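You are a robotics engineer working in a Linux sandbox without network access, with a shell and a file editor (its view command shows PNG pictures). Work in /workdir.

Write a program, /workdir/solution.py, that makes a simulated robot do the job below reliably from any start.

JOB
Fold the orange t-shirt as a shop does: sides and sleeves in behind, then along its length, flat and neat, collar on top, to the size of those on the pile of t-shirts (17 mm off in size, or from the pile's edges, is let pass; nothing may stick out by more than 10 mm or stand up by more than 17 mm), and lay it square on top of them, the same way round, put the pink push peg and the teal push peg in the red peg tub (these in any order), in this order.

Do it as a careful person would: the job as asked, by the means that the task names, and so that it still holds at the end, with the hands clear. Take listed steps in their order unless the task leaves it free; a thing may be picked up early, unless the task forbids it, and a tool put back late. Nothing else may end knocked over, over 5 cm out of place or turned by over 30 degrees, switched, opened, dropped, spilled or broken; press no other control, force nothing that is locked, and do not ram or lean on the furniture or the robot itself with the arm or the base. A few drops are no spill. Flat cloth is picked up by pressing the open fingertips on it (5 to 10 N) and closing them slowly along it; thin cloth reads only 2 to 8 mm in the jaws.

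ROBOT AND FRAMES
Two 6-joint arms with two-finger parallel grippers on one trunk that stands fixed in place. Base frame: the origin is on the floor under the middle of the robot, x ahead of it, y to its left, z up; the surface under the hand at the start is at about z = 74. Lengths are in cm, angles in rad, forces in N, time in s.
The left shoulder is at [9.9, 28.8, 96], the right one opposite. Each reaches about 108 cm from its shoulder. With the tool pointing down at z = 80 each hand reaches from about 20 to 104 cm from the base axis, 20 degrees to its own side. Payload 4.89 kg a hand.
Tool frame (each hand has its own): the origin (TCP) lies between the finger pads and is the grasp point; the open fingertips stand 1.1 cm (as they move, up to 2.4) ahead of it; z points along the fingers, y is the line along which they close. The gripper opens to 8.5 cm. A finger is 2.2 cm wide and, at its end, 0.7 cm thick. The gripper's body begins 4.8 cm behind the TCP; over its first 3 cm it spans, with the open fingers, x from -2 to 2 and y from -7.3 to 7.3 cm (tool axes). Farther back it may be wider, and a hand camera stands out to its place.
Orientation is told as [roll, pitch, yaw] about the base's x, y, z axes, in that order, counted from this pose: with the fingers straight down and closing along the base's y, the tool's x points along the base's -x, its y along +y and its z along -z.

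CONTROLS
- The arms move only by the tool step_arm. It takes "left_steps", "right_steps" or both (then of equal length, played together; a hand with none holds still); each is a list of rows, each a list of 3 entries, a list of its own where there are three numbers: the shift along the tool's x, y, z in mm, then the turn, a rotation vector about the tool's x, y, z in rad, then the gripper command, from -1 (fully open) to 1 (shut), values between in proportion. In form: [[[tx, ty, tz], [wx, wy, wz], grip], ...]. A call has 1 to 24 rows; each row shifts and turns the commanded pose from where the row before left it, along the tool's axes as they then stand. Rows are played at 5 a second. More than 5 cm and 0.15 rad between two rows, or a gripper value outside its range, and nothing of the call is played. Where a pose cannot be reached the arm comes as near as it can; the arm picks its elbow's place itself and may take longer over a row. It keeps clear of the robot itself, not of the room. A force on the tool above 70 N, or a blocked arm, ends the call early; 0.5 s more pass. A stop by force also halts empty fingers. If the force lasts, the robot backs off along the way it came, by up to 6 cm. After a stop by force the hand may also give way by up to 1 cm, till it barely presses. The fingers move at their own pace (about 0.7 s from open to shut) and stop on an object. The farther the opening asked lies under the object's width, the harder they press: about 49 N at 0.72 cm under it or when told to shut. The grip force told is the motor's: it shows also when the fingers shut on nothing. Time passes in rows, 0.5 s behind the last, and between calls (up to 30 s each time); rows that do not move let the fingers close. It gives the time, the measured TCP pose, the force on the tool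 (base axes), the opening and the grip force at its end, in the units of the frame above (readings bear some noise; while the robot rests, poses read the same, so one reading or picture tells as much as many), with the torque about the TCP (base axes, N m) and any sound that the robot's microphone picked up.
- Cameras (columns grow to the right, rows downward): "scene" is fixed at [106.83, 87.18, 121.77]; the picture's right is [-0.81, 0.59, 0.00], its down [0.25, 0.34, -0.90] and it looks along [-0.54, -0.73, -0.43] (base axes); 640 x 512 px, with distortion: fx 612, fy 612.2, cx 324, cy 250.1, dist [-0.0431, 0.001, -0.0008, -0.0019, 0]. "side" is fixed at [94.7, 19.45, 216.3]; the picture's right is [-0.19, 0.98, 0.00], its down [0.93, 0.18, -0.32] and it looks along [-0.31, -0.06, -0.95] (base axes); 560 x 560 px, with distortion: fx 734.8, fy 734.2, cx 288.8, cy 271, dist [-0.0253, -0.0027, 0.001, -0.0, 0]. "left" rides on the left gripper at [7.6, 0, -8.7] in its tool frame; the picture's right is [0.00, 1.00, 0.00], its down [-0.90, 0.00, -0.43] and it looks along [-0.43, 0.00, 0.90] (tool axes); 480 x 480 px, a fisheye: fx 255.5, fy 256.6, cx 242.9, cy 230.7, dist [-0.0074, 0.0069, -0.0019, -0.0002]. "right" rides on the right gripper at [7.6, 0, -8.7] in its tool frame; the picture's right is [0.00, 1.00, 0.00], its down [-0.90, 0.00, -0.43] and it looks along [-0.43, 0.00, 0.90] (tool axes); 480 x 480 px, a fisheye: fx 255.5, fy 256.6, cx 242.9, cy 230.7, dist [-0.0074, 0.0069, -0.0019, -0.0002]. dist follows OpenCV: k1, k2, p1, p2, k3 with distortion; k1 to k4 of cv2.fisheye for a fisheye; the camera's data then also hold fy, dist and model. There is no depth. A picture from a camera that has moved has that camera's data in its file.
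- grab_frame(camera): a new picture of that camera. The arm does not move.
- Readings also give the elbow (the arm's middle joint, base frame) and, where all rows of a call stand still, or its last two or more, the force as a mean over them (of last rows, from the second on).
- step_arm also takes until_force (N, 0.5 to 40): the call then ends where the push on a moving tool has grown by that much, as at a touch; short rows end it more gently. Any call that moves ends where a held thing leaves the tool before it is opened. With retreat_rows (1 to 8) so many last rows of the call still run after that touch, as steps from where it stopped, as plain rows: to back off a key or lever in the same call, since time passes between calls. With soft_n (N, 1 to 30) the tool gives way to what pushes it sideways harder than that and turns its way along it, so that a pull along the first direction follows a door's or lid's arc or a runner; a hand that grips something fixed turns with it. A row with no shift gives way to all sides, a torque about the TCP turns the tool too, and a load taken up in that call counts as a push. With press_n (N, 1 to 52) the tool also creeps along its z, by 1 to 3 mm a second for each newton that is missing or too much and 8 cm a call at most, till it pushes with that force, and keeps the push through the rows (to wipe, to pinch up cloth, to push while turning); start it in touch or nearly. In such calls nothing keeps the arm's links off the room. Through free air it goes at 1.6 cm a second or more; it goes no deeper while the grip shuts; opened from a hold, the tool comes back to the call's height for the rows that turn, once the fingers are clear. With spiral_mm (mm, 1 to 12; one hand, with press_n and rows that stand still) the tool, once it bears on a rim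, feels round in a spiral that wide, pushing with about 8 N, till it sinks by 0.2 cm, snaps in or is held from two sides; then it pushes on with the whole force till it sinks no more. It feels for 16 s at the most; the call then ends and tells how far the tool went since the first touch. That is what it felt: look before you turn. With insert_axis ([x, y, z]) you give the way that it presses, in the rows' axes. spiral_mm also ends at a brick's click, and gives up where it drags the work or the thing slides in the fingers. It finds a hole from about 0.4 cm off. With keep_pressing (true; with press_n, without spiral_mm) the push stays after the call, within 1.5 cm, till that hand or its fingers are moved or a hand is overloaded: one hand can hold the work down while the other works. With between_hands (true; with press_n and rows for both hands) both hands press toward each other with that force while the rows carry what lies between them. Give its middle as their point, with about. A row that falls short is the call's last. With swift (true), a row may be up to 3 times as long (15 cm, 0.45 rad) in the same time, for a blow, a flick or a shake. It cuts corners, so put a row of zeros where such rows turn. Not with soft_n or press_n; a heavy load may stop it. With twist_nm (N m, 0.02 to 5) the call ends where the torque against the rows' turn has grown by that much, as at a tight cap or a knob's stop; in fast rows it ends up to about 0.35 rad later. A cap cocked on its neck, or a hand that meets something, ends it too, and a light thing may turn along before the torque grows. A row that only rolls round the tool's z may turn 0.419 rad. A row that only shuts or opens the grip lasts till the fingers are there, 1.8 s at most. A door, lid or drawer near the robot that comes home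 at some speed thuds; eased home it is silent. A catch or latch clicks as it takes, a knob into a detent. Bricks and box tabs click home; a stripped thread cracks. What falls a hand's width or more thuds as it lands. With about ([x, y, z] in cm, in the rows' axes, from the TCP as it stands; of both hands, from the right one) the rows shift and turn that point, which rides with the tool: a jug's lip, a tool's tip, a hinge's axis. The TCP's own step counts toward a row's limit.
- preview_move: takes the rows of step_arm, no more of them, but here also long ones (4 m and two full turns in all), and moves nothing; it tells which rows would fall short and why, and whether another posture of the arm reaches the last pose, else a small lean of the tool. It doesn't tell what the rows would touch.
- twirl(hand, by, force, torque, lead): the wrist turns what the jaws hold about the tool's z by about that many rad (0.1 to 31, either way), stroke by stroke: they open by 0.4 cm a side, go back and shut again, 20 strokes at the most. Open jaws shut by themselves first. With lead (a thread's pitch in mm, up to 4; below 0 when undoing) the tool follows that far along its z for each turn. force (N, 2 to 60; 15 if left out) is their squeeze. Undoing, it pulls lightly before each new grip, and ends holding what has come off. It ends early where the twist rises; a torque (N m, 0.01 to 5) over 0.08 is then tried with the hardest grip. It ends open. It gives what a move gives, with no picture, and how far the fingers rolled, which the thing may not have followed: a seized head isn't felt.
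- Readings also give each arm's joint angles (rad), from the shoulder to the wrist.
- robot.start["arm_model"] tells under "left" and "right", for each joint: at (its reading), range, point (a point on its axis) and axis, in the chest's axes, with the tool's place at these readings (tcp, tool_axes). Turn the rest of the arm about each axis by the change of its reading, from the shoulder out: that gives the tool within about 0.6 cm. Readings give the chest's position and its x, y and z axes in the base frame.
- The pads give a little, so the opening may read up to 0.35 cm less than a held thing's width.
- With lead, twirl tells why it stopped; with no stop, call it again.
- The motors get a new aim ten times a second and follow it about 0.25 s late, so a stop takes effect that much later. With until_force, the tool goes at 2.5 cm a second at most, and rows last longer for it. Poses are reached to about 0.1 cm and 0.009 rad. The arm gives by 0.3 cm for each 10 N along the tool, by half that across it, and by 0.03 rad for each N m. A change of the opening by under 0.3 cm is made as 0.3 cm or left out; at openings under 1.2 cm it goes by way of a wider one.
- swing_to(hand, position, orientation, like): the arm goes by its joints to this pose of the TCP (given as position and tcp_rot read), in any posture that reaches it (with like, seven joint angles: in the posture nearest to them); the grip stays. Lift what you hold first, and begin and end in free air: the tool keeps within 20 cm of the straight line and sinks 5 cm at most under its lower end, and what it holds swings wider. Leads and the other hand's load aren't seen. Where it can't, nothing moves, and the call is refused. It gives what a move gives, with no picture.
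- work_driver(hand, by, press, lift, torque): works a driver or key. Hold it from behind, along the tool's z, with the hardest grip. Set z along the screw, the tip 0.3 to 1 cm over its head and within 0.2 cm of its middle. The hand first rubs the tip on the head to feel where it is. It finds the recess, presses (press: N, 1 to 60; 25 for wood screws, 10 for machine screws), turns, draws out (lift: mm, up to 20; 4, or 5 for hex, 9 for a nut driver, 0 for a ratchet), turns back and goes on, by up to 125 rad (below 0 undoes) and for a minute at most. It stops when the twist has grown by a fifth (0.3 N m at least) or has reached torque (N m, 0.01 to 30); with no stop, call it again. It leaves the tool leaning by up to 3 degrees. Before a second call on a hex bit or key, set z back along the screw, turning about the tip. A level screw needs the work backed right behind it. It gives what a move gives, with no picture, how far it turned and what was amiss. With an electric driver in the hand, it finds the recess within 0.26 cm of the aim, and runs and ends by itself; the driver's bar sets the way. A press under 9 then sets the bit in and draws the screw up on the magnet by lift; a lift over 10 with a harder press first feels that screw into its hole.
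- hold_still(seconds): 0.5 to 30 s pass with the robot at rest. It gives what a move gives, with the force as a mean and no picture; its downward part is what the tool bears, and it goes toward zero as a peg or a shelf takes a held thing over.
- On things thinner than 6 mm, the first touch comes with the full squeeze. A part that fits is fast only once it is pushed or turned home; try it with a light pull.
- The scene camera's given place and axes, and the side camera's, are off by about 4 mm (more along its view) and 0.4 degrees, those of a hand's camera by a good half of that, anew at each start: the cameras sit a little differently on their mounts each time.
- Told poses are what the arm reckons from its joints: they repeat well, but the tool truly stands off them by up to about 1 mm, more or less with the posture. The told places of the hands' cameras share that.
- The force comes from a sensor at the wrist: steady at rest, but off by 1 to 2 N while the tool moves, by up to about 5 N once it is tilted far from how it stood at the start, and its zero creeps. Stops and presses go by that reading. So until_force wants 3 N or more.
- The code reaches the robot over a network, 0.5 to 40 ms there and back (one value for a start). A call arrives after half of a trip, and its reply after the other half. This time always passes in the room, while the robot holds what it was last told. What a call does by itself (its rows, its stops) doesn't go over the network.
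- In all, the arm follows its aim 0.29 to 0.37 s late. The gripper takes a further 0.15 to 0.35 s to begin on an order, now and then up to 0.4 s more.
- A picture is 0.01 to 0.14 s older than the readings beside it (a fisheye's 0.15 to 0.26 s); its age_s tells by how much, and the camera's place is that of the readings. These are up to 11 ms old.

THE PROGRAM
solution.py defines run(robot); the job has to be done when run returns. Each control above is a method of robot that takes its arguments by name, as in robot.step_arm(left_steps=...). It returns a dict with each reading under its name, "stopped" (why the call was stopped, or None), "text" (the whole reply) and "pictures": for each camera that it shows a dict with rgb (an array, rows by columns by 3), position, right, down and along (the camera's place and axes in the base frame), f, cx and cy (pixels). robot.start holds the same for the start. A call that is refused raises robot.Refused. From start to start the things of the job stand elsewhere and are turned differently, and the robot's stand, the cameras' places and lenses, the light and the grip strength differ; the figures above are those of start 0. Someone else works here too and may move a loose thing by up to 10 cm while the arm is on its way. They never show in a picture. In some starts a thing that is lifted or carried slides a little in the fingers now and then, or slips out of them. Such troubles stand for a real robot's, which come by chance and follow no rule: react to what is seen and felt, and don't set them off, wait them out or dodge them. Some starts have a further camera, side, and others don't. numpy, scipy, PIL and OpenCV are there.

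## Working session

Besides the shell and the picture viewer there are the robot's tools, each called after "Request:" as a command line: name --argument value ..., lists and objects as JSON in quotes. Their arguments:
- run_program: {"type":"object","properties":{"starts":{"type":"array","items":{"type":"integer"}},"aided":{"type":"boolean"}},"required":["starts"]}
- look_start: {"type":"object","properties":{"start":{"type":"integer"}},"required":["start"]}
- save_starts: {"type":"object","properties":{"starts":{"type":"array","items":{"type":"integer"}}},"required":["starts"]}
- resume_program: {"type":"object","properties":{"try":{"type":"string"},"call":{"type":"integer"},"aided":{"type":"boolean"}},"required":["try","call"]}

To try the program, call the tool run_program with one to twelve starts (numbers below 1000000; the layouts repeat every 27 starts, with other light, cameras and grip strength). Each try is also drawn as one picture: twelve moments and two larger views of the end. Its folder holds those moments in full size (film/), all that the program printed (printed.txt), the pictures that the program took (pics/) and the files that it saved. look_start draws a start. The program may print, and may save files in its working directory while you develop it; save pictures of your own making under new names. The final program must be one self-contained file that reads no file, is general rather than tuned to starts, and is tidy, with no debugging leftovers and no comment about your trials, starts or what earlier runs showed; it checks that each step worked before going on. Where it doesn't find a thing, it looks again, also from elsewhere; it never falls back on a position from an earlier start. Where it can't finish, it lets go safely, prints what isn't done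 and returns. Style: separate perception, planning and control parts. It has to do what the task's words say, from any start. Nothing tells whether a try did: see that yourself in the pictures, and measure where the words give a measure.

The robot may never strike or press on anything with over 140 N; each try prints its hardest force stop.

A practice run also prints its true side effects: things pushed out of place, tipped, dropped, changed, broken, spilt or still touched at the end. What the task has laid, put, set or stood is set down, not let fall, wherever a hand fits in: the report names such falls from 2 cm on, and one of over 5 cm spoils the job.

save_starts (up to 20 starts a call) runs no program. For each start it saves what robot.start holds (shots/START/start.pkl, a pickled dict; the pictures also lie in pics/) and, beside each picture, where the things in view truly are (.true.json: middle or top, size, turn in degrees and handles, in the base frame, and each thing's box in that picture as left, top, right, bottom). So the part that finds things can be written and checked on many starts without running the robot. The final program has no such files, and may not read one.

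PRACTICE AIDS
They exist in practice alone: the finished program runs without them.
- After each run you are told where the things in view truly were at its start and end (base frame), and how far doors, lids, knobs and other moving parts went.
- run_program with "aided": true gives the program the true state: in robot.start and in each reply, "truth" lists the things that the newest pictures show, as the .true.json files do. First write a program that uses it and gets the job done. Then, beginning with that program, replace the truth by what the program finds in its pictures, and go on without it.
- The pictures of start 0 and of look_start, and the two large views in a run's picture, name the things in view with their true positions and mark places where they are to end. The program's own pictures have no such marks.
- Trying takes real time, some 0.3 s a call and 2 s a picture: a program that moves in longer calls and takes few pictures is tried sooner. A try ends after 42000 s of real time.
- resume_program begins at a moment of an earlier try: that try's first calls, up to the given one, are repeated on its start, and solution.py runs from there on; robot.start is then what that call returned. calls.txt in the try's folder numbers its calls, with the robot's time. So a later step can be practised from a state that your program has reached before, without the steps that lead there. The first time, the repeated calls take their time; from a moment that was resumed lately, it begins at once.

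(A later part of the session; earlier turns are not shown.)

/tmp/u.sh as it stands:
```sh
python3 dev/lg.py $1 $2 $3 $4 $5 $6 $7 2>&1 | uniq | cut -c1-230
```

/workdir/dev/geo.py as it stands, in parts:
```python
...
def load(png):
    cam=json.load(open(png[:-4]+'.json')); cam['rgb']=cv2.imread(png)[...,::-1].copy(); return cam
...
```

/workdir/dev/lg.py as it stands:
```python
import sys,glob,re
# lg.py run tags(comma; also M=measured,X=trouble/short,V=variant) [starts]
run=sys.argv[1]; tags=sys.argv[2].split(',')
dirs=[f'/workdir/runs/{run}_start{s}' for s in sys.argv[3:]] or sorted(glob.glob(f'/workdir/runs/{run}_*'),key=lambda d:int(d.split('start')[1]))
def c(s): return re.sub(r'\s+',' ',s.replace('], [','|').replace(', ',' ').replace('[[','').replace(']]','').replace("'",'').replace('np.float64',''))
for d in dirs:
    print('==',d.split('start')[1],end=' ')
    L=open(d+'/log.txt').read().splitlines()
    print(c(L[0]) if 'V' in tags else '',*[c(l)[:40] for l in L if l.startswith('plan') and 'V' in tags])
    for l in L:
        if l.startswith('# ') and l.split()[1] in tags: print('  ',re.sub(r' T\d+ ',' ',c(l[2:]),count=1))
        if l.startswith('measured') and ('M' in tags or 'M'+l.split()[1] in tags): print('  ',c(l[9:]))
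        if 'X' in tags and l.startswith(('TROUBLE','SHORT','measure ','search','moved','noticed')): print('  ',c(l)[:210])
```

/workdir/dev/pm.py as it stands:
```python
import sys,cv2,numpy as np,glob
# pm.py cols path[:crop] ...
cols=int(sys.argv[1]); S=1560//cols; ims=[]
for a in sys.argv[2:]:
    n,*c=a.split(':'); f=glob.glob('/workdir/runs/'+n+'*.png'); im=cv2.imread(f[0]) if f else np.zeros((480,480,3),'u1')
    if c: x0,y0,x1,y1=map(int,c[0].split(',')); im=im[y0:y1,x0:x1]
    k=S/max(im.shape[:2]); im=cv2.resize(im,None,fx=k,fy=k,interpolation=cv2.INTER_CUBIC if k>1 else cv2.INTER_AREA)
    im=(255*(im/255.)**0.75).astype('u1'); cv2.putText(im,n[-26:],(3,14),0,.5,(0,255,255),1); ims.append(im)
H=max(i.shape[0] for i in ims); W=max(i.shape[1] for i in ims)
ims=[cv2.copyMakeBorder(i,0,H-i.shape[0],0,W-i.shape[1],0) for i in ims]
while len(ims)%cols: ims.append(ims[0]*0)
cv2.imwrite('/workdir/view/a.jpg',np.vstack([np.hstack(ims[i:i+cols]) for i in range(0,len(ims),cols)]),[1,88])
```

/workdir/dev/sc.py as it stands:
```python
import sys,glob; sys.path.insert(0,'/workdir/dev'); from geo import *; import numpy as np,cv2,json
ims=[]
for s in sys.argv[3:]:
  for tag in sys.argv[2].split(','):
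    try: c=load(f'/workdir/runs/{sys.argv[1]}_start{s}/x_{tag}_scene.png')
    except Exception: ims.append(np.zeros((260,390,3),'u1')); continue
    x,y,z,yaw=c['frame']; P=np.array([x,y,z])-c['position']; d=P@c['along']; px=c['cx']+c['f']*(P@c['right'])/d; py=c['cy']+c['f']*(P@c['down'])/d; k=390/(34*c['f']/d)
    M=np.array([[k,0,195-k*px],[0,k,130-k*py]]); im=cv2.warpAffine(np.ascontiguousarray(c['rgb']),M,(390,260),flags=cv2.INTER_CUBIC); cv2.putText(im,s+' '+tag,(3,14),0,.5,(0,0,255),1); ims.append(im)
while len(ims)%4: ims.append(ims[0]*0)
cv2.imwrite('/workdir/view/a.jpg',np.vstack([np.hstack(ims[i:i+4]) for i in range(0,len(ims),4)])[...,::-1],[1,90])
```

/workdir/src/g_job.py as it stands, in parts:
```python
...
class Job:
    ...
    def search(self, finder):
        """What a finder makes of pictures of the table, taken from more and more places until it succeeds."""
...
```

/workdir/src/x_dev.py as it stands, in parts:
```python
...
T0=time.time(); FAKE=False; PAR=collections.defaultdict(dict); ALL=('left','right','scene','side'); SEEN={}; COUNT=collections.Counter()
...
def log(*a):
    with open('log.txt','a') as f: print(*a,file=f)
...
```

View /workdir/view/a.jpg

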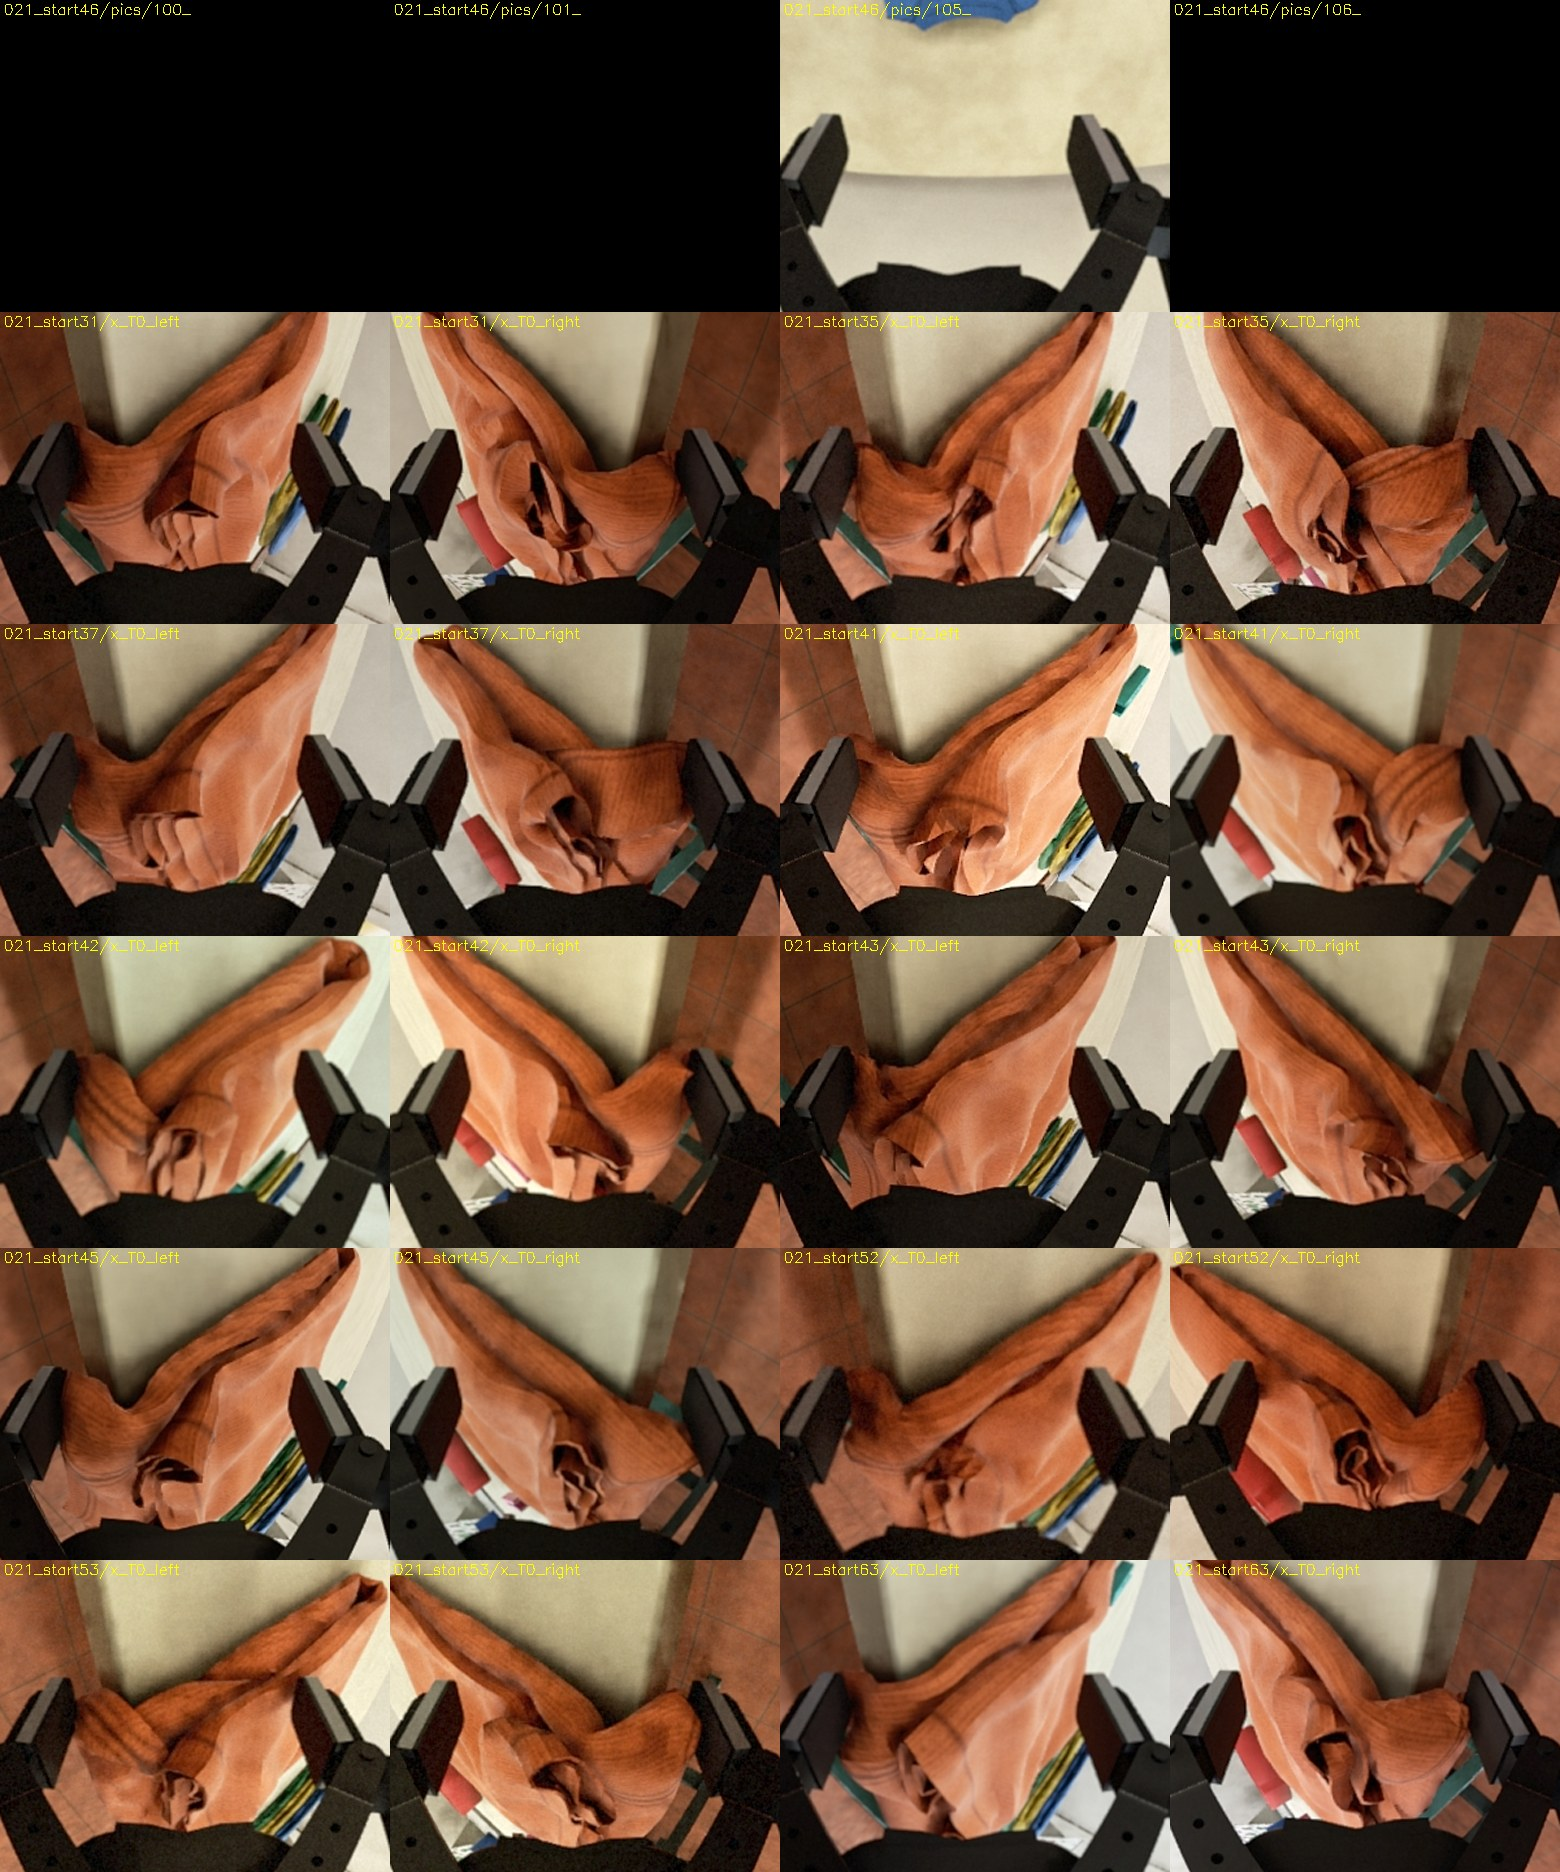

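```bash
cd /workdir; ls runs/021_start46/pics/*.png | xargs -n1 basename | sed -n 48,100p | tr '\n' ' '
```

```text
086_right.png 087_scene.png 088_side.png 090_left.png 091_right.png 092_scene.png 093_side.png 097_right.png 099_right.png 105_right.png 107_right.png 109_right.png 110_scene.png 111_side.png 115_left.png 116_right.png 117_scene.png 118_side.png 120_left.png 121_right.png 122_scene.png 123_side.png 127_right.png 129_right.png 130_scene.png 131_side.png 134_left.png 135_right.png 136_scene.png 137_side.png 139_left.png 140_right.png 141_scene.png 142_side.png 146_right.png 148_right.png 149_scene.png 150_side.png 153_left.png 154_right.png 155_scene.png 156_side.png 158_left.png 159_right.png 160_scene.png 161_side.png 165_left.png 166_right.png 167_scene.png 168_side.png 169_left.png 170_right.png 173_left.png 
```

```bash
cd /workdir; C=100,180,400,420; R=021_start46/pics; python3 dev/pm.py 4 $R/115_:$C $R/116_:$C $R/120_:$C $R/121_:$C $R/134_:$C $R/135_:$C $R/139_:$C $R/140_:$C $R/109_:140,40,340,200 $R/129_:140,40,340,200 $R/111_ $R/110_; for r in 019 021; do python3 - $r <<'E'
import sys,glob,re,ast
for d in sorted(glob.glob(f'/workdir/runs/{sys.argv[1]}_*')):
    L=open(d+'/log.txt').read().splitlines(); o=[d[-8:]]
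    pl=[l for l in L if l.startswith('plan')][-1]; o.append(' '.join(pl.split()[1:3]))
    x0=float(re.search(r'\[ *([-\d.]+)',pl).group(1))
    c4=[l for l in L if l.startswith('measured C4')][0]; e=float(re.search(r'float64\(([\d.]+)',c4).group(1)); E=x0-e
    t=[l for l in L if l.startswith('# T0')][0]; c=[l for l in L if l.startswith('# C4')][0]
    for q in (c,t):
        cor=ast.literal_eval(re.search(r'cor (\[\[.*?\]\])',q).group(1)); cor=sorted([p for p in cor if p[0]>30],key=lambda p:p[1])
        o.append(' '.join('(%.1f %.1f %.1f)'%(p[0]-E,p[1],p[2]) for p in cor))
    n=ast.literal_eval(re.search(r'neck (\[.*?\])',c).group(1)); o.append('neck %.1f %.1f'%(n[0]-E,n[2]))
    o.append([l for l in L if l.startswith('measured T1')][0][12:]); o.append('edge %.0f'%e); print(' | '.join(o))
E
done
```

```text
_start27 | right -1 | (1.9 -9.9 -0.6) (3.5 7.7 0.4) | (1.4 -9.8 -0.4) (2.7 8.2 0.3) | neck 2.4 -3.0 | 0 [0.79, 0.68] | edge 46
_start28 | left 1 | (3.0 -7.6 -1.5) (4.3 7.4 -0.5) | (2.7 -7.6 -0.2) (2.2 7.5 0.8) | neck 2.7 -2.7 | 0 [0.62, 0.47] | edge 56
_start29 | left 1 | (3.5 -7.7 -1.6) (2.1 9.8 -1.0) | (1.5 -7.9 0.4) (1.4 9.7 0.2) | neck 2.6 -3.6 | 0 [0.81, 0.78] | edge 41
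_start30 | left 1 | (3.0 -7.8 -0.5) (3.8 7.3 -2.7) | (2.6 -7.7 -0.1) (2.1 8.5 0.4) | neck 2.7 -2.5 | 0 [0.78, 0.81] | edge 51
_start33 | left 1 | (3.0 -7.8 -1.1) (3.4 8.9 -1.0) | (2.1 -7.7 0.1) (2.3 8.8 0.6) | neck 2.4 -3.0 | 0 [0.64, 0.85] | edge 41
_start34 | left 1 | (3.1 -8.1 -1.8) (3.2 9.0 -0.4) | (1.1 -8.4 -1.4) (2.4 9.0 1.1) | neck 2.1 -3.8 | 0 [0.72, 0.75] | edge 41
_start36 | left 1 | (2.5 -7.9 -1.4) (3.8 8.1 -0.5) | (1.6 -8.3 -1.1) (3.9 7.7 -1.3) | neck 2.2 -3.1 | 0 [0.84, 0.64] | edge 51
_start38 | right 1 | (3.2 -7.2 -0.9) (3.4 8.5 -0.6) | (2.4 -7.2 0.3) (3.4 8.4 -0.6) | neck 2.5 -2.6 | 0 [0.76, 0.65] | edge 46
_start39 | left 1 | (3.0 -7.0 -1.5) (2.7 8.7 -0.6) | (1.5 -7.4 2.3) (2.2 8.9 -0.3) | neck 1.9 -3.8 | 0 [0.8, 0.71] | edge 46
_start44 | left 1 | (3.2 -7.7 -1.3) (3.4 8.9 -1.3) | (2.2 -7.8 -0.3) (2.5 8.6 0.3) | neck 2.5 -3.0 | 0 [0.7, 0.7] | edge 56
_start48 | left 1 | (2.5 -7.7 -2.4) (2.8 8.8 -1.8) | (1.4 -7.7 0.1) (1.7 9.0 1.0) | neck 1.6 -4.1 | 0 [0.71, 0.69] | edge 41
_start49 | right -1 | (1.7 -9.8 -0.4) (3.3 7.1 1.2) | (1.1 -9.9 0.7) (3.2 7.2 1.4) | neck 2.8 -2.8 | 0 [0.77, 0.55] | edge 51
_start31 | left 1 | (2.3 -8.2 -2.5) (4.2 9.3 -1.8) | (0.9 -8.7 0.2) (2.0 9.2 -0.9) | neck 2.4 -4.6 | 0 [0.82, 0.61] | edge 51
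_start35 | left 1 | (3.1 -7.6 -2.1) (2.5 8.7 -1.2) | (1.4 -7.6 0.0) (1.5 9.0 0.3) | neck 2.2 -4.4 | 0 [0.75, 0.75] | edge 51
_start37 | left 1 | (3.2 -7.0 -2.8) (2.3 8.0 -0.8) | (1.6 -7.2 -3.0) (1.9 8.1 -0.6) | neck 1.4 -5.0 | 0 [0.67, 0.77] | edge 51
_start41 | left 1 | (3.2 -7.2 -2.7) (2.2 9.4 -1.2) | (1.7 -7.1 -2.9) (1.7 9.7 0.0) | neck 1.8 -4.8 | 0 [0.43, 0.74] | edge 46
_start42 | right -1 | (2.0 -9.4 -1.0) (4.3 7.4 -0.8) | (1.4 -9.5 0.2) (1.5 7.8 -1.1) | neck 2.5 -4.5 | 0 [0.79, 0.76] | edge 46
_start43 | left 1 | (3.4 -7.3 -2.5) (3.5 9.5 -0.6) | (2.2 -7.0 1.5) (3.5 9.2 -0.3) | neck 2.4 -3.8 | 0 [0.76, 0.48] | edge 51
_start45 | left 1 | (3.1 -7.5 -2.6) (3.6 9.2 -1.4) | (1.2 -7.9 -0.1) (3.3 8.9 -1.0) | neck 2.5 -3.8 | 0 [0.76, 0.48] | edge 46
_start46 | left 1 | (2.4 -7.6 -2.9) (2.8 8.3 -1.4) | (0.7 -8.0 0.0) (2.8 8.2 -1.4) | neck 1.7 -4.7 | 0 [0.95, 0.11] | edge 46
_start50 | left 1 | (2.8 -8.1 -1.8) (3.6 9.9 -1.4) | (1.2 -8.4 -1.2) (1.7 10.1 -1.0) | neck 2.4 -4.5 | 0 [0.71, 0.57] | edge 46
_start52 | left 1 | (2.4 -7.5 -2.7) (3.5 9.5 -1.7) | (0.4 -7.9 0.2) (2.1 9.4 -0.2) | neck 1.7 -4.7 | 0 [0.72, 0.76] | edge 40
_start53 | right -1 | (2.0 -8.6 -0.4) (3.9 8.1 -0.7) | (1.8 -8.8 -0.3) (1.7 8.5 -0.4) | neck 2.2 -4.3 | 0 [0.76, 0.81] | edge 41
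_start63 | left 1 | (2.0 -8.1 -2.2) (4.0 8.5 -2.1) | (1.2 -8.6 1.8) (1.5 9.0 -1.2) | neck 2.1 -4.4 | 0 [0.72, 0.65] | edge 51
```

View /workdir/view/a.jpg

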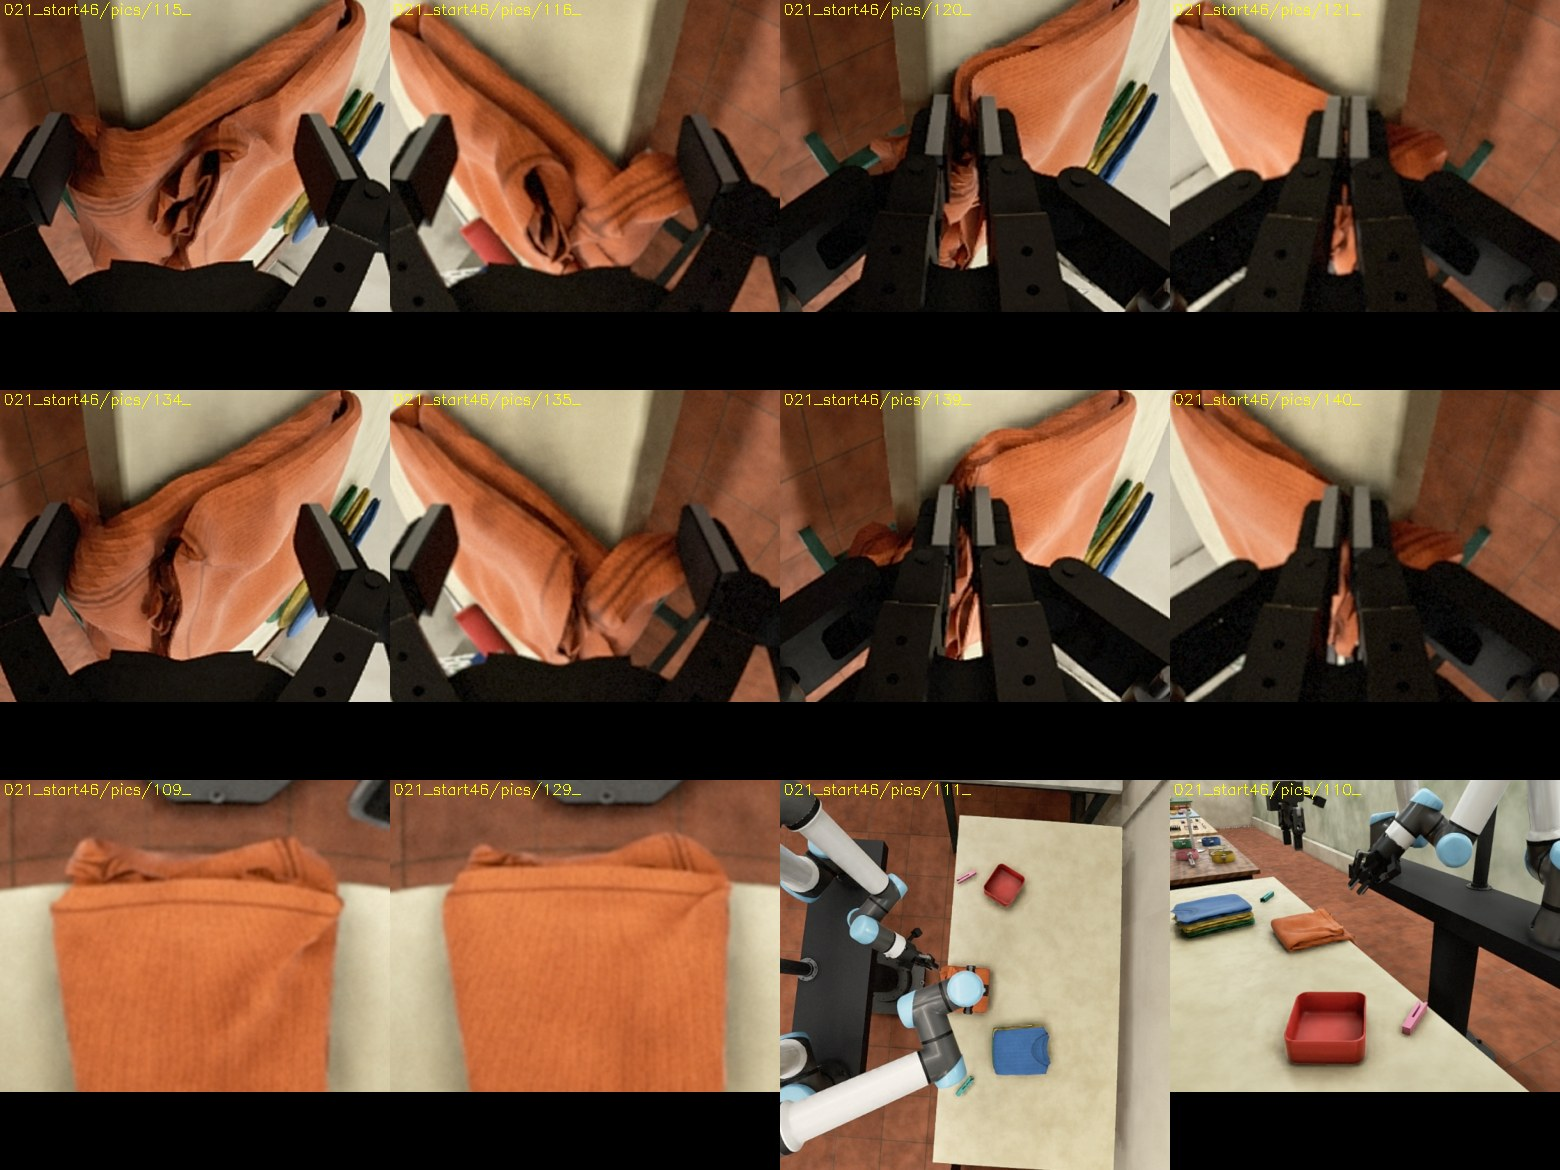

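```bash
cd /workdir; cat > dev/fing.py <<'E'
import sys,glob,re,ast,json,numpy as np
from scipy.spatial.transform import Rotation as R
rows=[]
for r in sys.argv[1:]:
  for d in sorted(glob.glob(f'/workdir/runs/{r}_*')):
    L=open(d+'/log.txt').read().splitlines()
    F=json.load(open(d+'/x_C4_right.json'))['frame']; u=np.array([np.cos(F[3]),np.sin(F[3])]); v=np.array([-u[1],u[0]])
    side=int([l for l in L if l.startswith('plan')][-1].split()[2])
    i=[k for k,l in enumerate(L) if l.startswith('measured T1')][0]; t=[l for l in L[:i] if l.startswith('t=')][-1]
    op=ast.literal_eval(L[i][14:]); c=[l for l in L if l.startswith('# C4')][0]
    cor=sorted([p for p in ast.literal_eval(re.search(r'cor (\[\[.*?\]\])',c).group(1)) if p[0]>30],key=lambda p:p[1])
    b=[l for l in L if l.startswith('# B4')][-1]; hem=sorted([p[1] for p in ast.literal_eval(re.search(r'cor (\[\[.*?\]\])',b).group(1)) if p[0]<10])
    m=[l for l in L if l.startswith('measured B4')][-1]; n=[float(x) for x in re.findall(r'-?\d+\.\d*',m)]
    m2=[l for l in L if l.startswith('measured C4')][0]; n2=[float(x) for x in re.findall(r'-?\d+\.\d*',m2)]
    cb=n[1]+np.radians(n[2])*37.5; cc=n2[1]+np.radians(n2[2])*18.3; fs=[]
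    for k,part in enumerate(t.split('|')[1:]):
        p,rot=[np.array(ast.literal_eval(x)) for x in re.findall(r'\[.*?\]',part)[:2]]
        tip=p+2.4*(R.from_euler('xyz',rot).as_matrix()@[0,0,-1]); fv=(tip[:2]-F[:2])@v; s=(-1,1)[k]; fs.append(fv)
        rows.append((round(s*(cor[k][1]-fv),1),op[k],cor[k][2],'2nd' if s==side else '1st',d[-11:],'LR'[k]))
    print(d[-11:],side,'fingers %.1f %.1f'%tuple(fs),'stub %.1f %.1f'%(cor[0][1],cor[1][1]),'hem@B4',hem,'centre B %.1f C %.1f stub %.1f'%(cb,cc,(cor[0][1]+cor[1][1])/2),'wB %.1f %.1f wC %.1f'%(n[3],n[6],n2[5]),op)
for r in sorted(rows): print(r)
E
python3 dev/fing.py 019 021
```

```text
019_start27 -1 fingers -9.0 6.6 stub -9.9 7.7 hem@B4 [-8.2, 8.3] centre B -1.6 C -1.2 stub -1.1 wB 17.1 18.8 wC 18.1 [0.79, 0.68]
019_start28 1 fingers -7.7 7.3 stub -7.6 7.4 hem@B4 [-8.8, 7.8] centre B 0.4 C -0.2 stub -0.1 wB 17.0 18.0 wC 17.5 [0.62, 0.47]
019_start29 1 fingers -6.5 8.9 stub -7.7 9.8 hem@B4 [-7.7, 9.7] centre B 1.2 C 1.1 stub 1.1 wB 18.0 18.5 wC 17.7 [0.81, 0.78]
019_start30 1 fingers -7.6 7.0 stub -7.8 7.3 hem@B4 [-8.1, 8.9] centre B 0.3 C -0.3 stub -0.2 wB 18.2 18.1 wC 16.8 [0.78, 0.81]
019_start33 1 fingers -8.0 8.0 stub -7.8 8.9 hem@B4 [-9.2, 8.2] centre B 0.5 C 0.0 stub 0.6 wB 18.3 18.8 wC 18.3 [0.64, 0.85]
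019_start34 1 fingers -6.7 8.5 stub -8.1 9.0 hem@B4 [-8.7, 8.7] centre B 1.0 C 0.9 stub 0.5 wB 18.5 18.7 wC 17.6 [0.72, 0.75]
019_start36 1 fingers -7.5 8.5 stub -7.9 8.1 hem@B4 [-9.1, 8.7] centre B 0.8 C 0.5 stub 0.1 wB 18.2 18.4 wC 18.4 [0.84, 0.64]
019_start38 1 fingers -6.7 8.9 stub -7.2 8.5 hem@B4 [-8.2, 8.2] centre B 1.2 C 1.1 stub 0.6 wB 17.1 18.9 wC 18.0 [0.76, 0.65]
019_start39 1 fingers -7.2 8.7 stub -7.0 8.7 hem@B4 [-8.5, 9.0] centre B 1.2 C 0.8 stub 0.8 wB 18.4 18.8 wC 18.2 [0.8, 0.71]
019_start44 1 fingers -7.1 8.7 stub -7.7 8.9 hem@B4 [-8.4, 8.7] centre B 1.3 C 0.7 stub 0.6 wB 18.4 18.4 wC 18.1 [0.7, 0.7]
019_start48 1 fingers -6.9 8.8 stub -7.7 8.8 hem@B4 [-8.3, 8.4] centre B 1.0 C 0.9 stub 0.6 wB 17.8 18.8 wC 18.0 [0.71, 0.69]
019_start49 -1 fingers -8.3 6.7 stub -9.8 7.1 hem@B4 [-8.5, 8.3] centre B -0.7 C -0.8 stub -1.4 wB 17.2 17.9 wC 17.5 [0.77, 0.55]
021_start31 1 fingers -7.5 9.3 stub -8.2 9.3 hem@B4 [-9.4, 9.3] centre B 1.0 C 0.9 stub 0.6 wB 18.5 19.2 wC 19.0 [0.82, 0.61]
021_start35 1 fingers -7.4 8.1 stub -7.6 8.7 hem@B4 [-8.8, 8.8] centre B 0.4 C 0.4 stub 0.5 wB 18.6 17.8 wC 17.8 [0.75, 0.75]
021_start37 1 fingers -7.6 8.3 stub -7.0 8.0 hem@B4 [-8.3, 9.7] centre B 0.4 C 0.3 stub 0.5 wB 18.7 17.6 wC 18.3 [0.67, 0.77]
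021_start41 1 fingers -7.2 9.0 stub -7.2 9.4 hem@B4 [-8.3, 9.1] centre B 1.4 C 0.9 stub 1.1 wB 18.2 18.5 wC 18.7 [0.43, 0.74]
021_start42 -1 fingers -8.5 6.5 stub -9.4 7.4 hem@B4 [-8.9, 8.4] centre B -1.1 C -1.0 stub -1.0 wB 17.2 18.2 wC 17.3 [0.79, 0.76]
021_start43 1 fingers -6.6 9.4 stub -7.3 9.5 hem@B4 [-9.4, 7.7] centre B 1.6 C 1.6 stub 1.1 wB 17.8 18.8 wC 18.2 [0.76, 0.48]
021_start45 1 fingers -6.7 9.4 stub -7.5 9.2 hem@B4 [-8.7, 9.0] centre B 1.7 C 1.4 stub 0.8 wB 18.2 19.0 wC 18.6 [0.76, 0.48]
021_start46 1 fingers -7.1 9.8 stub -7.6 8.3 hem@B4 [-8.6, 9.2] centre B 0.8 C 1.4 stub 0.4 wB 18.5 18.8 wC 19.5 [0.95, 0.11]
021_start50 1 fingers -7.5 8.7 stub -8.1 9.9 hem@B4 [-8.6, 7.3] centre B 0.7 C 0.4 stub 0.9 wB 16.5 17.9 wC 18.8 [0.71, 0.57]
021_start52 1 fingers -6.8 8.9 stub -7.5 9.5 hem@B4 [-8.5, 7.3] centre B 1.0 C 1.0 stub 1.0 wB 16.9 18.4 wC 18.1 [0.72, 0.76]
021_start53 -1 fingers -8.4 7.2 stub -8.6 8.1 hem@B4 [-8.2, 7.8] centre B -0.4 C -0.6 stub -0.2 wB 16.8 18.1 wC 18.2 [0.76, 0.81]
021_start63 1 fingers -7.4 8.8 stub -8.1 8.5 hem@B4 [-9.6, 7.7] centre B 0.7 C 0.7 stub 0.2 wB 17.9 19.0 wC 18.4 [0.72, 0.65]
(np.float64(-1.5), 0.11, -1.4, '2nd', '021_start46', 'R')
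(np.float64(-0.6), 0.67, -2.8, '1st', '021_start37', 'L')
(np.float64(-0.4), 0.64, -0.5, '2nd', '019_start36', 'R')
(np.float64(-0.4), 0.65, -0.6, '2nd', '019_start38', 'R')
(np.float64(-0.3), 0.65, -2.1, '2nd', '021_start63', 'R')
(np.float64(-0.3), 0.77, -0.8, '2nd', '021_start37', 'R')
(np.float64(-0.2), 0.48, -1.4, '2nd', '021_start45', 'R')
(np.float64(-0.2), 0.64, -1.1, '1st', '019_start33', 'L')
(np.float64(-0.2), 0.8, -1.5, '1st', '019_start39', 'L')
(np.float64(-0.1), 0.62, -1.5, '1st', '019_start28', 'L')
(np.float64(-0.0), 0.43, -2.7, '1st', '021_start41', 'L')
(np.float64(0.0), 0.61, -1.8, '2nd', '021_start31', 'R')
(np.float64(0.0), 0.69, -1.8, '2nd', '019_start48', 'R')
(np.float64(-0.0), 0.71, -0.6, '2nd', '019_start39', 'R')
(np.float64(0.1), 0.47, -0.5, '2nd', '019_start28', 'R')
(np.float64(0.1), 0.48, -0.6, '2nd', '021_start43', 'R')
(np.float64(0.2), 0.7, -1.3, '2nd', '019_start44', 'R')
(np.float64(0.2), 0.75, -2.1, '1st', '021_start35', 'L')
(np.float64(0.2), 0.76, -0.4, '2nd', '021_start53', 'L')
(np.float64(0.2), 0.78, -0.5, '1st', '019_start30', 'L')
(np.float64(0.3), 0.81, -2.7, '2nd', '019_start30', 'R')
(np.float64(0.4), 0.55, 1.2, '1st', '019_start49', 'R')
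(np.float64(0.4), 0.74, -1.2, '2nd', '021_start41', 'R')
(np.float64(0.4), 0.84, -1.4, '1st', '019_start36', 'L')
(np.float64(0.5), 0.75, -0.4, '2nd', '019_start34', 'R')
(np.float64(0.5), 0.76, -0.9, '1st', '019_start38', 'L')
(np.float64(0.5), 0.95, -2.9, '1st', '021_start46', 'L')
(np.float64(0.6), 0.7, -1.3, '1st', '019_start44', 'L')
(np.float64(0.6), 0.71, -1.8, '1st', '021_start50', 'L')
(np.float64(0.6), 0.75, -1.2, '2nd', '021_start35', 'R')
(np.float64(0.6), 0.76, -1.7, '2nd', '021_start52', 'R')
(np.float64(0.7), 0.72, -2.7, '1st', '021_start52', 'L')
(np.float64(0.7), 0.72, -2.2, '1st', '021_start63', 'L')
(np.float64(0.7), 0.76, -2.5, '1st', '021_start43', 'L')
(np.float64(0.7), 0.82, -2.5, '1st', '021_start31', 'L')
(np.float64(0.8), 0.71, -2.4, '1st', '019_start48', 'L')
(np.float64(0.8), 0.76, -2.6, '1st', '021_start45', 'L')
(np.float64(0.9), 0.76, -0.8, '1st', '021_start42', 'R')
(np.float64(0.9), 0.78, -1.0, '2nd', '019_start29', 'R')
(np.float64(0.9), 0.79, -1.0, '2nd', '021_start42', 'L')
(np.float64(0.9), 0.79, -0.6, '2nd', '019_start27', 'L')
(np.float64(0.9), 0.81, -0.7, '1st', '021_start53', 'R')
(np.float64(0.9), 0.85, -1.0, '2nd', '019_start33', 'R')
(np.float64(1.1), 0.68, 0.4, '1st', '019_start27', 'R')
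(np.float64(1.2), 0.57, -1.4, '2nd', '021_start50', 'R')
(np.float64(1.2), 0.81, -1.6, '1st', '019_start29', 'L')
(np.float64(1.4), 0.72, -1.8, '1st', '019_start34', 'L')
(np.float64(1.5), 0.77, -0.4, '2nd', '019_start49', 'L')
```

```bash
cd /workdir; R=021_start50; C=100,130,400,400; python3 dev/pm.py 4 $R/x_B3_left:$C $R/x_B3_right:$C $R/x_B4_left $R/x_B4_right $R/x_C1_left:$C $R/x_C1_right:$C $R/x_C2_left:$C $R/x_C2_right:$C $R/x_C3_right:$C $R/x_C4_right:140,30,340,220 $R/x_T1_right:$C $R/x_T2_right $R/x_T2_scene $R/x_T2_left $R/x_T3_right $R/x_T3_scene; grep -A22 "measured B4" runs/$R/log.txt | grep "^t=" | cut -c1-220; grep -B9 "measured C4" runs/$R/log.txt | grep "^t=" | cut -c1-220
```

```text
t=101.0  | l [82.84, 6.78, 88.87] [0.004, -0.396, -1.553] F[1.1, -0.3, -0.9] w2.83 g0 | r [82.99, -7.45, 88.81] [0.005, -0.277, 1.588] F[-0.3, -0.3, 0.3] w2.75 g0
t=102.3  | l [82.77, 6.76, 77.95] [-0.003, -0.4, -1.552] F[0.7, -0.4, -1.3] w2.83 g0 | r [82.97, -7.39, 77.93] [-0.002, -0.286, 1.59] F[-0.2, -0.2, 1.1] w2.75 g0
t=103.8  | l [82.76, 6.21, 76.94] [-0.003, -0.4, -1.552] F[0.6, 0.5, 2.4] w2.83 g1 | r [82.89, -7.11, 77.02] [-0.002, -0.285, 1.59] F[0.2, -0.8, 1.3] w2.75 g0
t=105.9  | l [81.52, 6.08, 76.96] [0.003, -0.403, -1.555] F[2.9, -0.9, 6.5] w0.48 g12 | r [81.69, -7.07, 76.92] [-0.008, -0.288, 1.592] F[1.8, 0.0, 7.0] w0.23 g56
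t=107.0  | l [80.27, 6.61, 81.04] [0.083, -0.396, -1.578] F[1.0, -1.9, -1.1] w0.48 g11 | r [80.39, -7.46, 81.03] [-0.082, -0.272, 1.611] F[-0.1, 0.5, 0.6] w0.23 g57
t=109.3  | l [63.81, 6.42, 91.54] [0.454, -0.366, -1.703] F[1.0, -2.4, -0.8] w0.44 g10 | r [63.99, -7.87, 91.57] [-0.438, -0.258, 1.71] F[-0.8, 0.2, 0.3] w0.21 g57
t=113.0  | l [46.57, 5.58, 78.11] [0.668, -0.227, -1.719] F[0.5, -2.6, -0.1] w0.44 g10 | r [46.97, -8.36, 77.99] [-0.69, -0.33, 1.806] F[-0.4, -0.8, 0.9] w0.21 g56
t=115.4  | l [42.12, 5.68, 85.95] [0.67, -0.222, -1.728] F[0.3, -2.0, -1.3] w2.65 g0 | r [42.47, -8.48, 86.0] [-0.679, -0.332, 1.803] F[-0.7, -1.2, 0.6] w2.60 g0
t=119.3  | l [42.19, 5.67, 89.11] [0.67, -0.222, -1.728] F[0.7, -1.7, -0.8] w2.65 g0 | r [84.13, -34.29, 107.84] [0.0, 0.0, 0.0] F[-0.7, 0.0, -0.9] w8.53 g0
t=121.5  | l [42.17, 5.66, 89.11] [0.67, -0.222, -1.728] F[0.7, -1.8, -0.8] w2.65 g0 | r [59.41, -32.84, 100.78] [0.0, -0.005, 0.0] F[0.4, 0.4, -0.9] w8.53 g0
t=125.4  | l [51.88, 54.0, 104.48] [0.003, 0.002, 0.0] F[0.2, -0.2, -0.3] w8.53 g0 | r [59.45, -32.83, 100.79] [0.0, -0.004, 0.0] F[-0.1, 0.4, -1.0] w8.53 g0
t=127.1  | l [51.88, 54.02, 104.48] [0.003, 0.002, 0.0] F[0.0, 0.0, -0.5] w8.53 g0 | r [53.42, -32.86, 87.8] [0.002, -0.002, 0.0] F[-0.1, -0.2, -0.2] w4.43 g0
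t=132.2  | l [51.88, 54.02, 104.48] [0.003, 0.002, 0.0] F[0.3, 0.0, -0.5] w8.53 g0 | r [53.44, -32.86, 76.7] [0.002, 0.0, 0.009] F[-0.6, 0.0, -0.1] w4.43 g0
t=133.8  | l [51.88, 54.02, 104.48] [0.003, 0.002, 0.0] F[0.1, 0.0, -0.4] w8.53 g0 | r [53.42, -32.89, 76.8] [-0.005, 0.005, 0.0] F[-0.5, -0.4, -0.2] w1.85 g26
t=137.7  | l [51.88, 54.05, 104.47] [0.003, 0.002, 0.0] F[0.3, 0.2, -0.4] w8.53 g0 | r [77.91, -3.18, 85.2] [0.002, 0.002, -0.009] F[-0.1, -0.1, -1.1] w1.85 g26
t=142.0 stopped in row 7 (right hand): the force on the tool changed by as much as was asked; the commanded pose now lies on the row's line, as far along as the tool got | l [51.88, 54.02, 104.48] [0.003, 0.002, 0.0] F[0
t=149.2  | l [51.9, 53.99, 104.48] [0.003, 0.002, 0.0] F[-0.2, 0.2, 0.0] w8.53 g0 | r [92.68, -39.04, 87.6] [0.009, 0.075, -0.209] F[-0.6, 0.0, -0.6] w8.53 g0
t=150.8  | l [51.89, 54.01, 104.48] [0.003, 0.002, 0.0] F[0.2, 0.4, -0.1] w8.53 g0 | r [92.79, -38.85, 75.71] [0.0, 0.099, -0.216] F[-0.1, 0.0, 0.2] w8.53 g0
t=154.9  | l [51.89, 54.01, 104.48] [0.003, 0.002, 0.0] F[0.0, 0.6, -0.3] w8.53 g0 | r [82.87, -35.29, 87.68] [0.0, 0.099, -0.218] F[0.4, 0.3, -0.4] w8.53 g0
t=156.8  | l [51.9, 54.0, 104.47] [0.003, 0.002, 0.0] F[0.0, 0.0, -0.2] w8.53 g0 | r [74.47, -30.67, 107.67] [-0.002, 0.005, 0.002] F[0.0, 0.1, -0.3] w8.53 g0
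t=158.0  | l [51.89, 54.0, 104.48] [0.003, 0.002, 0.0] F[-0.1, 0.0, -0.4] w8.53 g0 | r [74.51, -30.99, 107.73] [0.005, 0.002, 0.002] F[-0.7, -0.1, -0.5] w8.53 g0
t=160.6  | l [51.89, 54.01, 104.48] [0.003, 0.002, 0.0] F[-0.1, 0.2, -0.4] w8.53 g0 | r [58.71, -1.1, 100.26] [-0.004, -0.007, 0.0] F[-0.2, -1.1, 0.0] w8.53 g0
```

View /workdir/view/a.jpg

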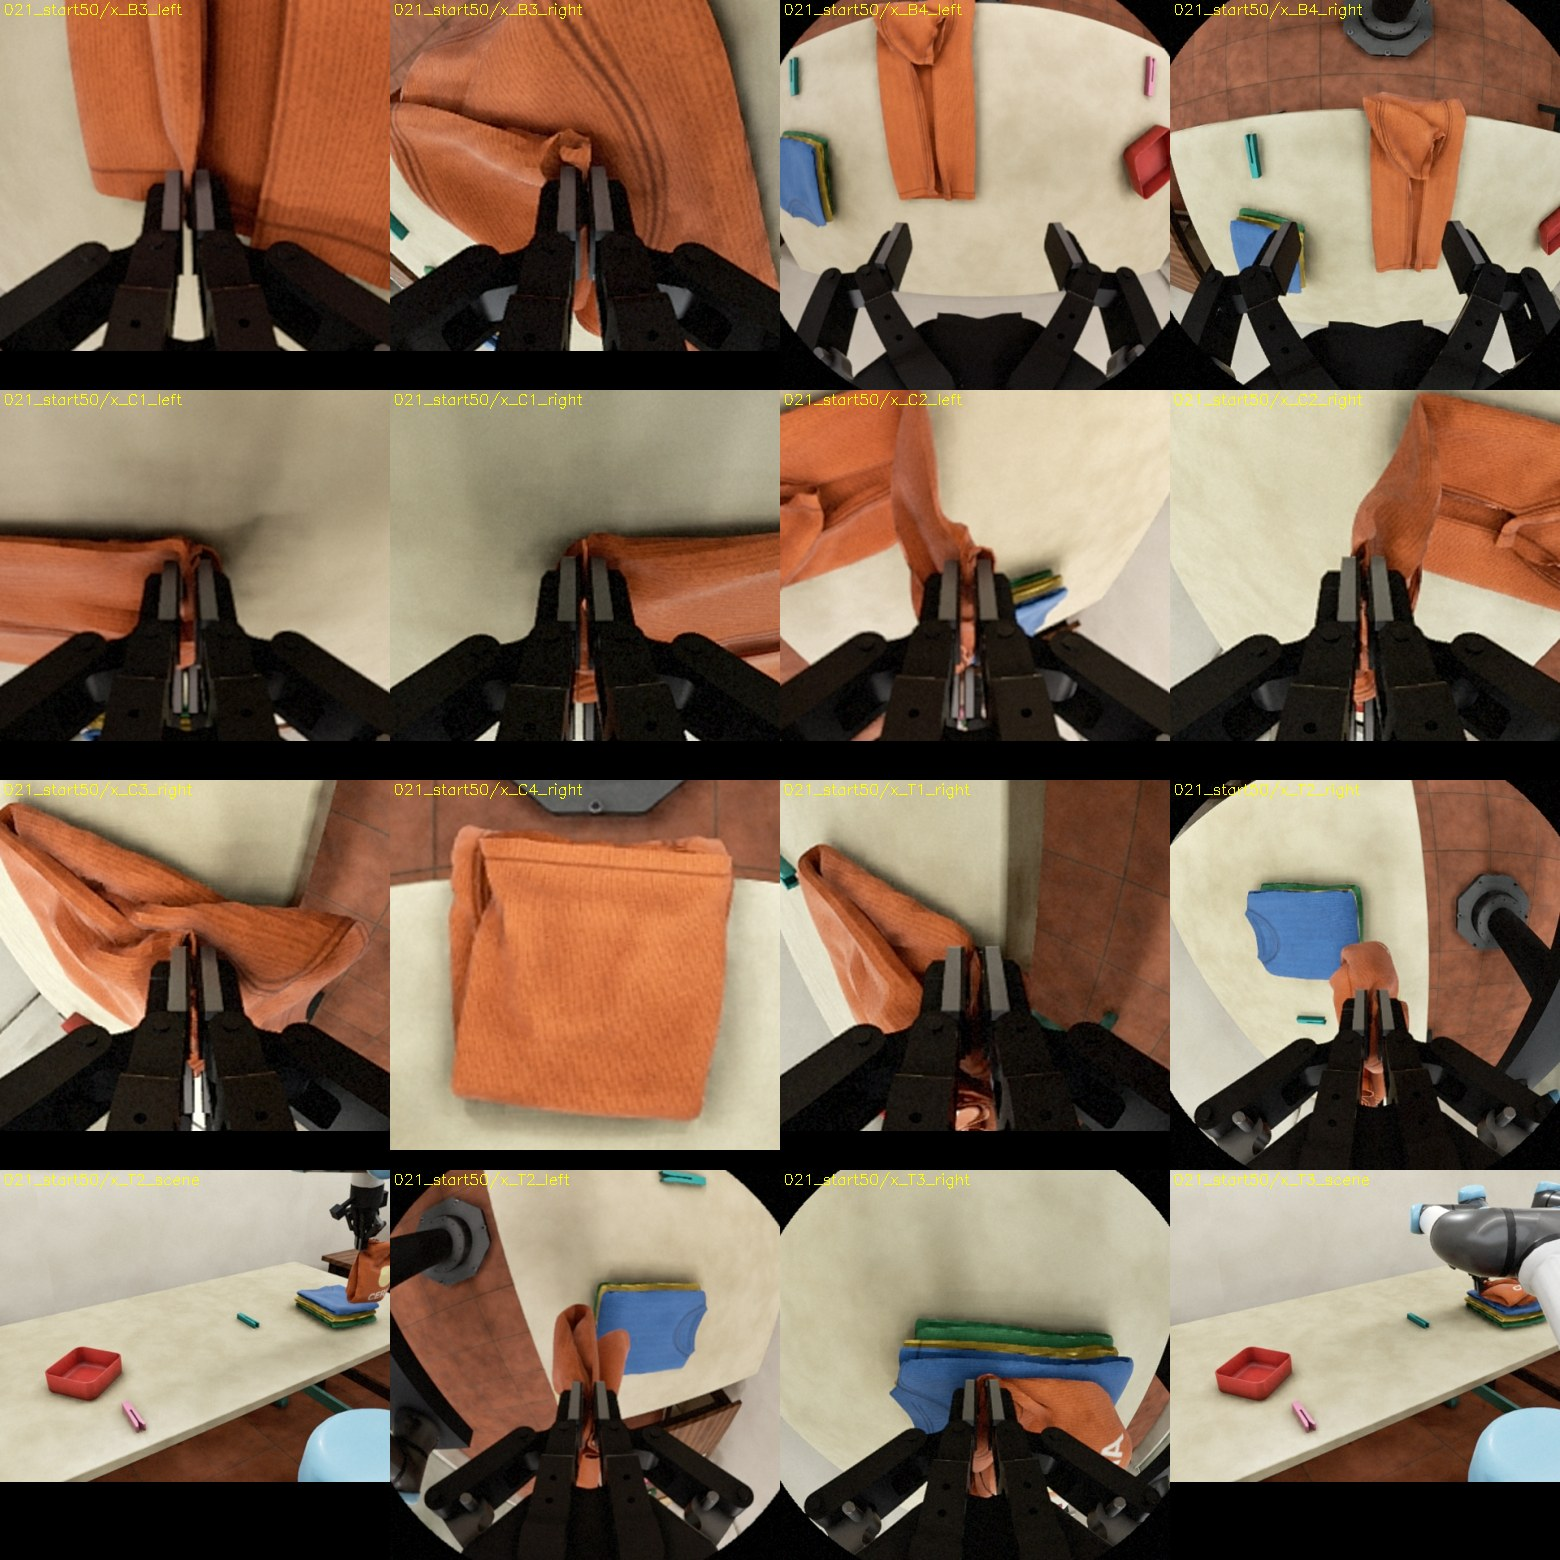

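```bash
cd /workdir; python3 dev/sc.py 021 T4,P20,N1,S1 35 41 42 43 37 52; bash /tmp/u.sh 021 T4,P20,P24,P10,P16,N1 | sed 's/own.*neck /neck /' | awk '!s[$0]++' | awk '/^==/{printf "\n%s ",$2;next}{printf "%s:%s(m%s) ",$1,$(NF-1),$(NF-5)}'
```

```text
31 T4:5.0(m[-1.6) P20:4.0(m[-1.4) P24:3.0(m[-1.3) P10:2.9(m[-1.3) P16:2.7(m[-1.3) N1:2.7(m[-1.3) 
35 T4:5.2(m[-0.7) P20:4.5(m[-0.4) P24:3.7(m[-0.4) P10:3.6(m[0.2) P16:3.6(m[0.1) N1:3.6(m[0.1) 
37 T4:5.4(m[-1.7) P20:4.4(m[-1.5) P24:3.5(m[-1.4) P10:3.5(m[-1.4) P16:3.4(m[-1.4) N1:3.4(m[-1.4) 
41 T4:5.7(m[-1.9) P20:3.4(m[-1.6) P24:3.4(m[-1.5) P10:3.4(m[-1.5) P16:3.5(m[-1.5) N1:3.5(m[-1.5) 
42 T4:5.9(m[-1.0) P20:4.0(m[-0.7) P24:4.0(m[-0.7) P10:3.9(m[-0.7) P16:3.9(m[-0.7) N1:3.9(m[-0.7) 
43 T4:5.3(m[-1.4) P20:3.9(m[-1.3) P24:3.1(m[-1.3) P10:3.1(m[-1.2) P16:2.8(m[-1.3) N1:2.8(m[-1.3) 
45 T4:4.5(m[-0.8) P20:3.5(m[-0.7) P24:2.8(m[-0.7) P10:2.8(m[-0.7) P16:2.7(m[-0.7) N1:2.7(m[-0.7) 
46 T4:8.6(m[-3.9) P20:8.4(m[-3.8) P24:7.5(m[-3.7) P10:7.0(m[-3.5) P16:6.0(m[-3.4) N1:6.0(m[-3.4) P20:5.9(m[-3.4) P24:5.7(m[-3.4) P10:5.7(m[-3.0) P16:5.4(m[-3.0) 
50 T4:6.0(m[-1.7) P20:5.6(m[-1.5) P24:5.2(m[-1.4) P10:5.2(m[-1.4) P16:4.4(m[-1.5) N1:4.3(m[-1.5) 
52 T4:6.4(m[-0.8) P20:3.8(m[-0.6) P24:3.1(m[-0.5) P10:3.0(m[-0.5) P16:2.8(m[-0.5) N1:2.8(m[-0.5) 
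53 T4:5.8(m[-0.5) P20:3.4(m[-0.1) P24:2.9(m[-0.1) P10:2.8(m[-0.1) P16:2.8(m[-0.1) N1:2.8(m[-0.1) 
63 T4:6.3(m[-1.4) P20:3.6(m[-1.2) P24:3.0(m[-1.2) P10:3.0(m[-1.2) P16:2.9(m[-1.2) N1:2.9(m[-1.2) 
```

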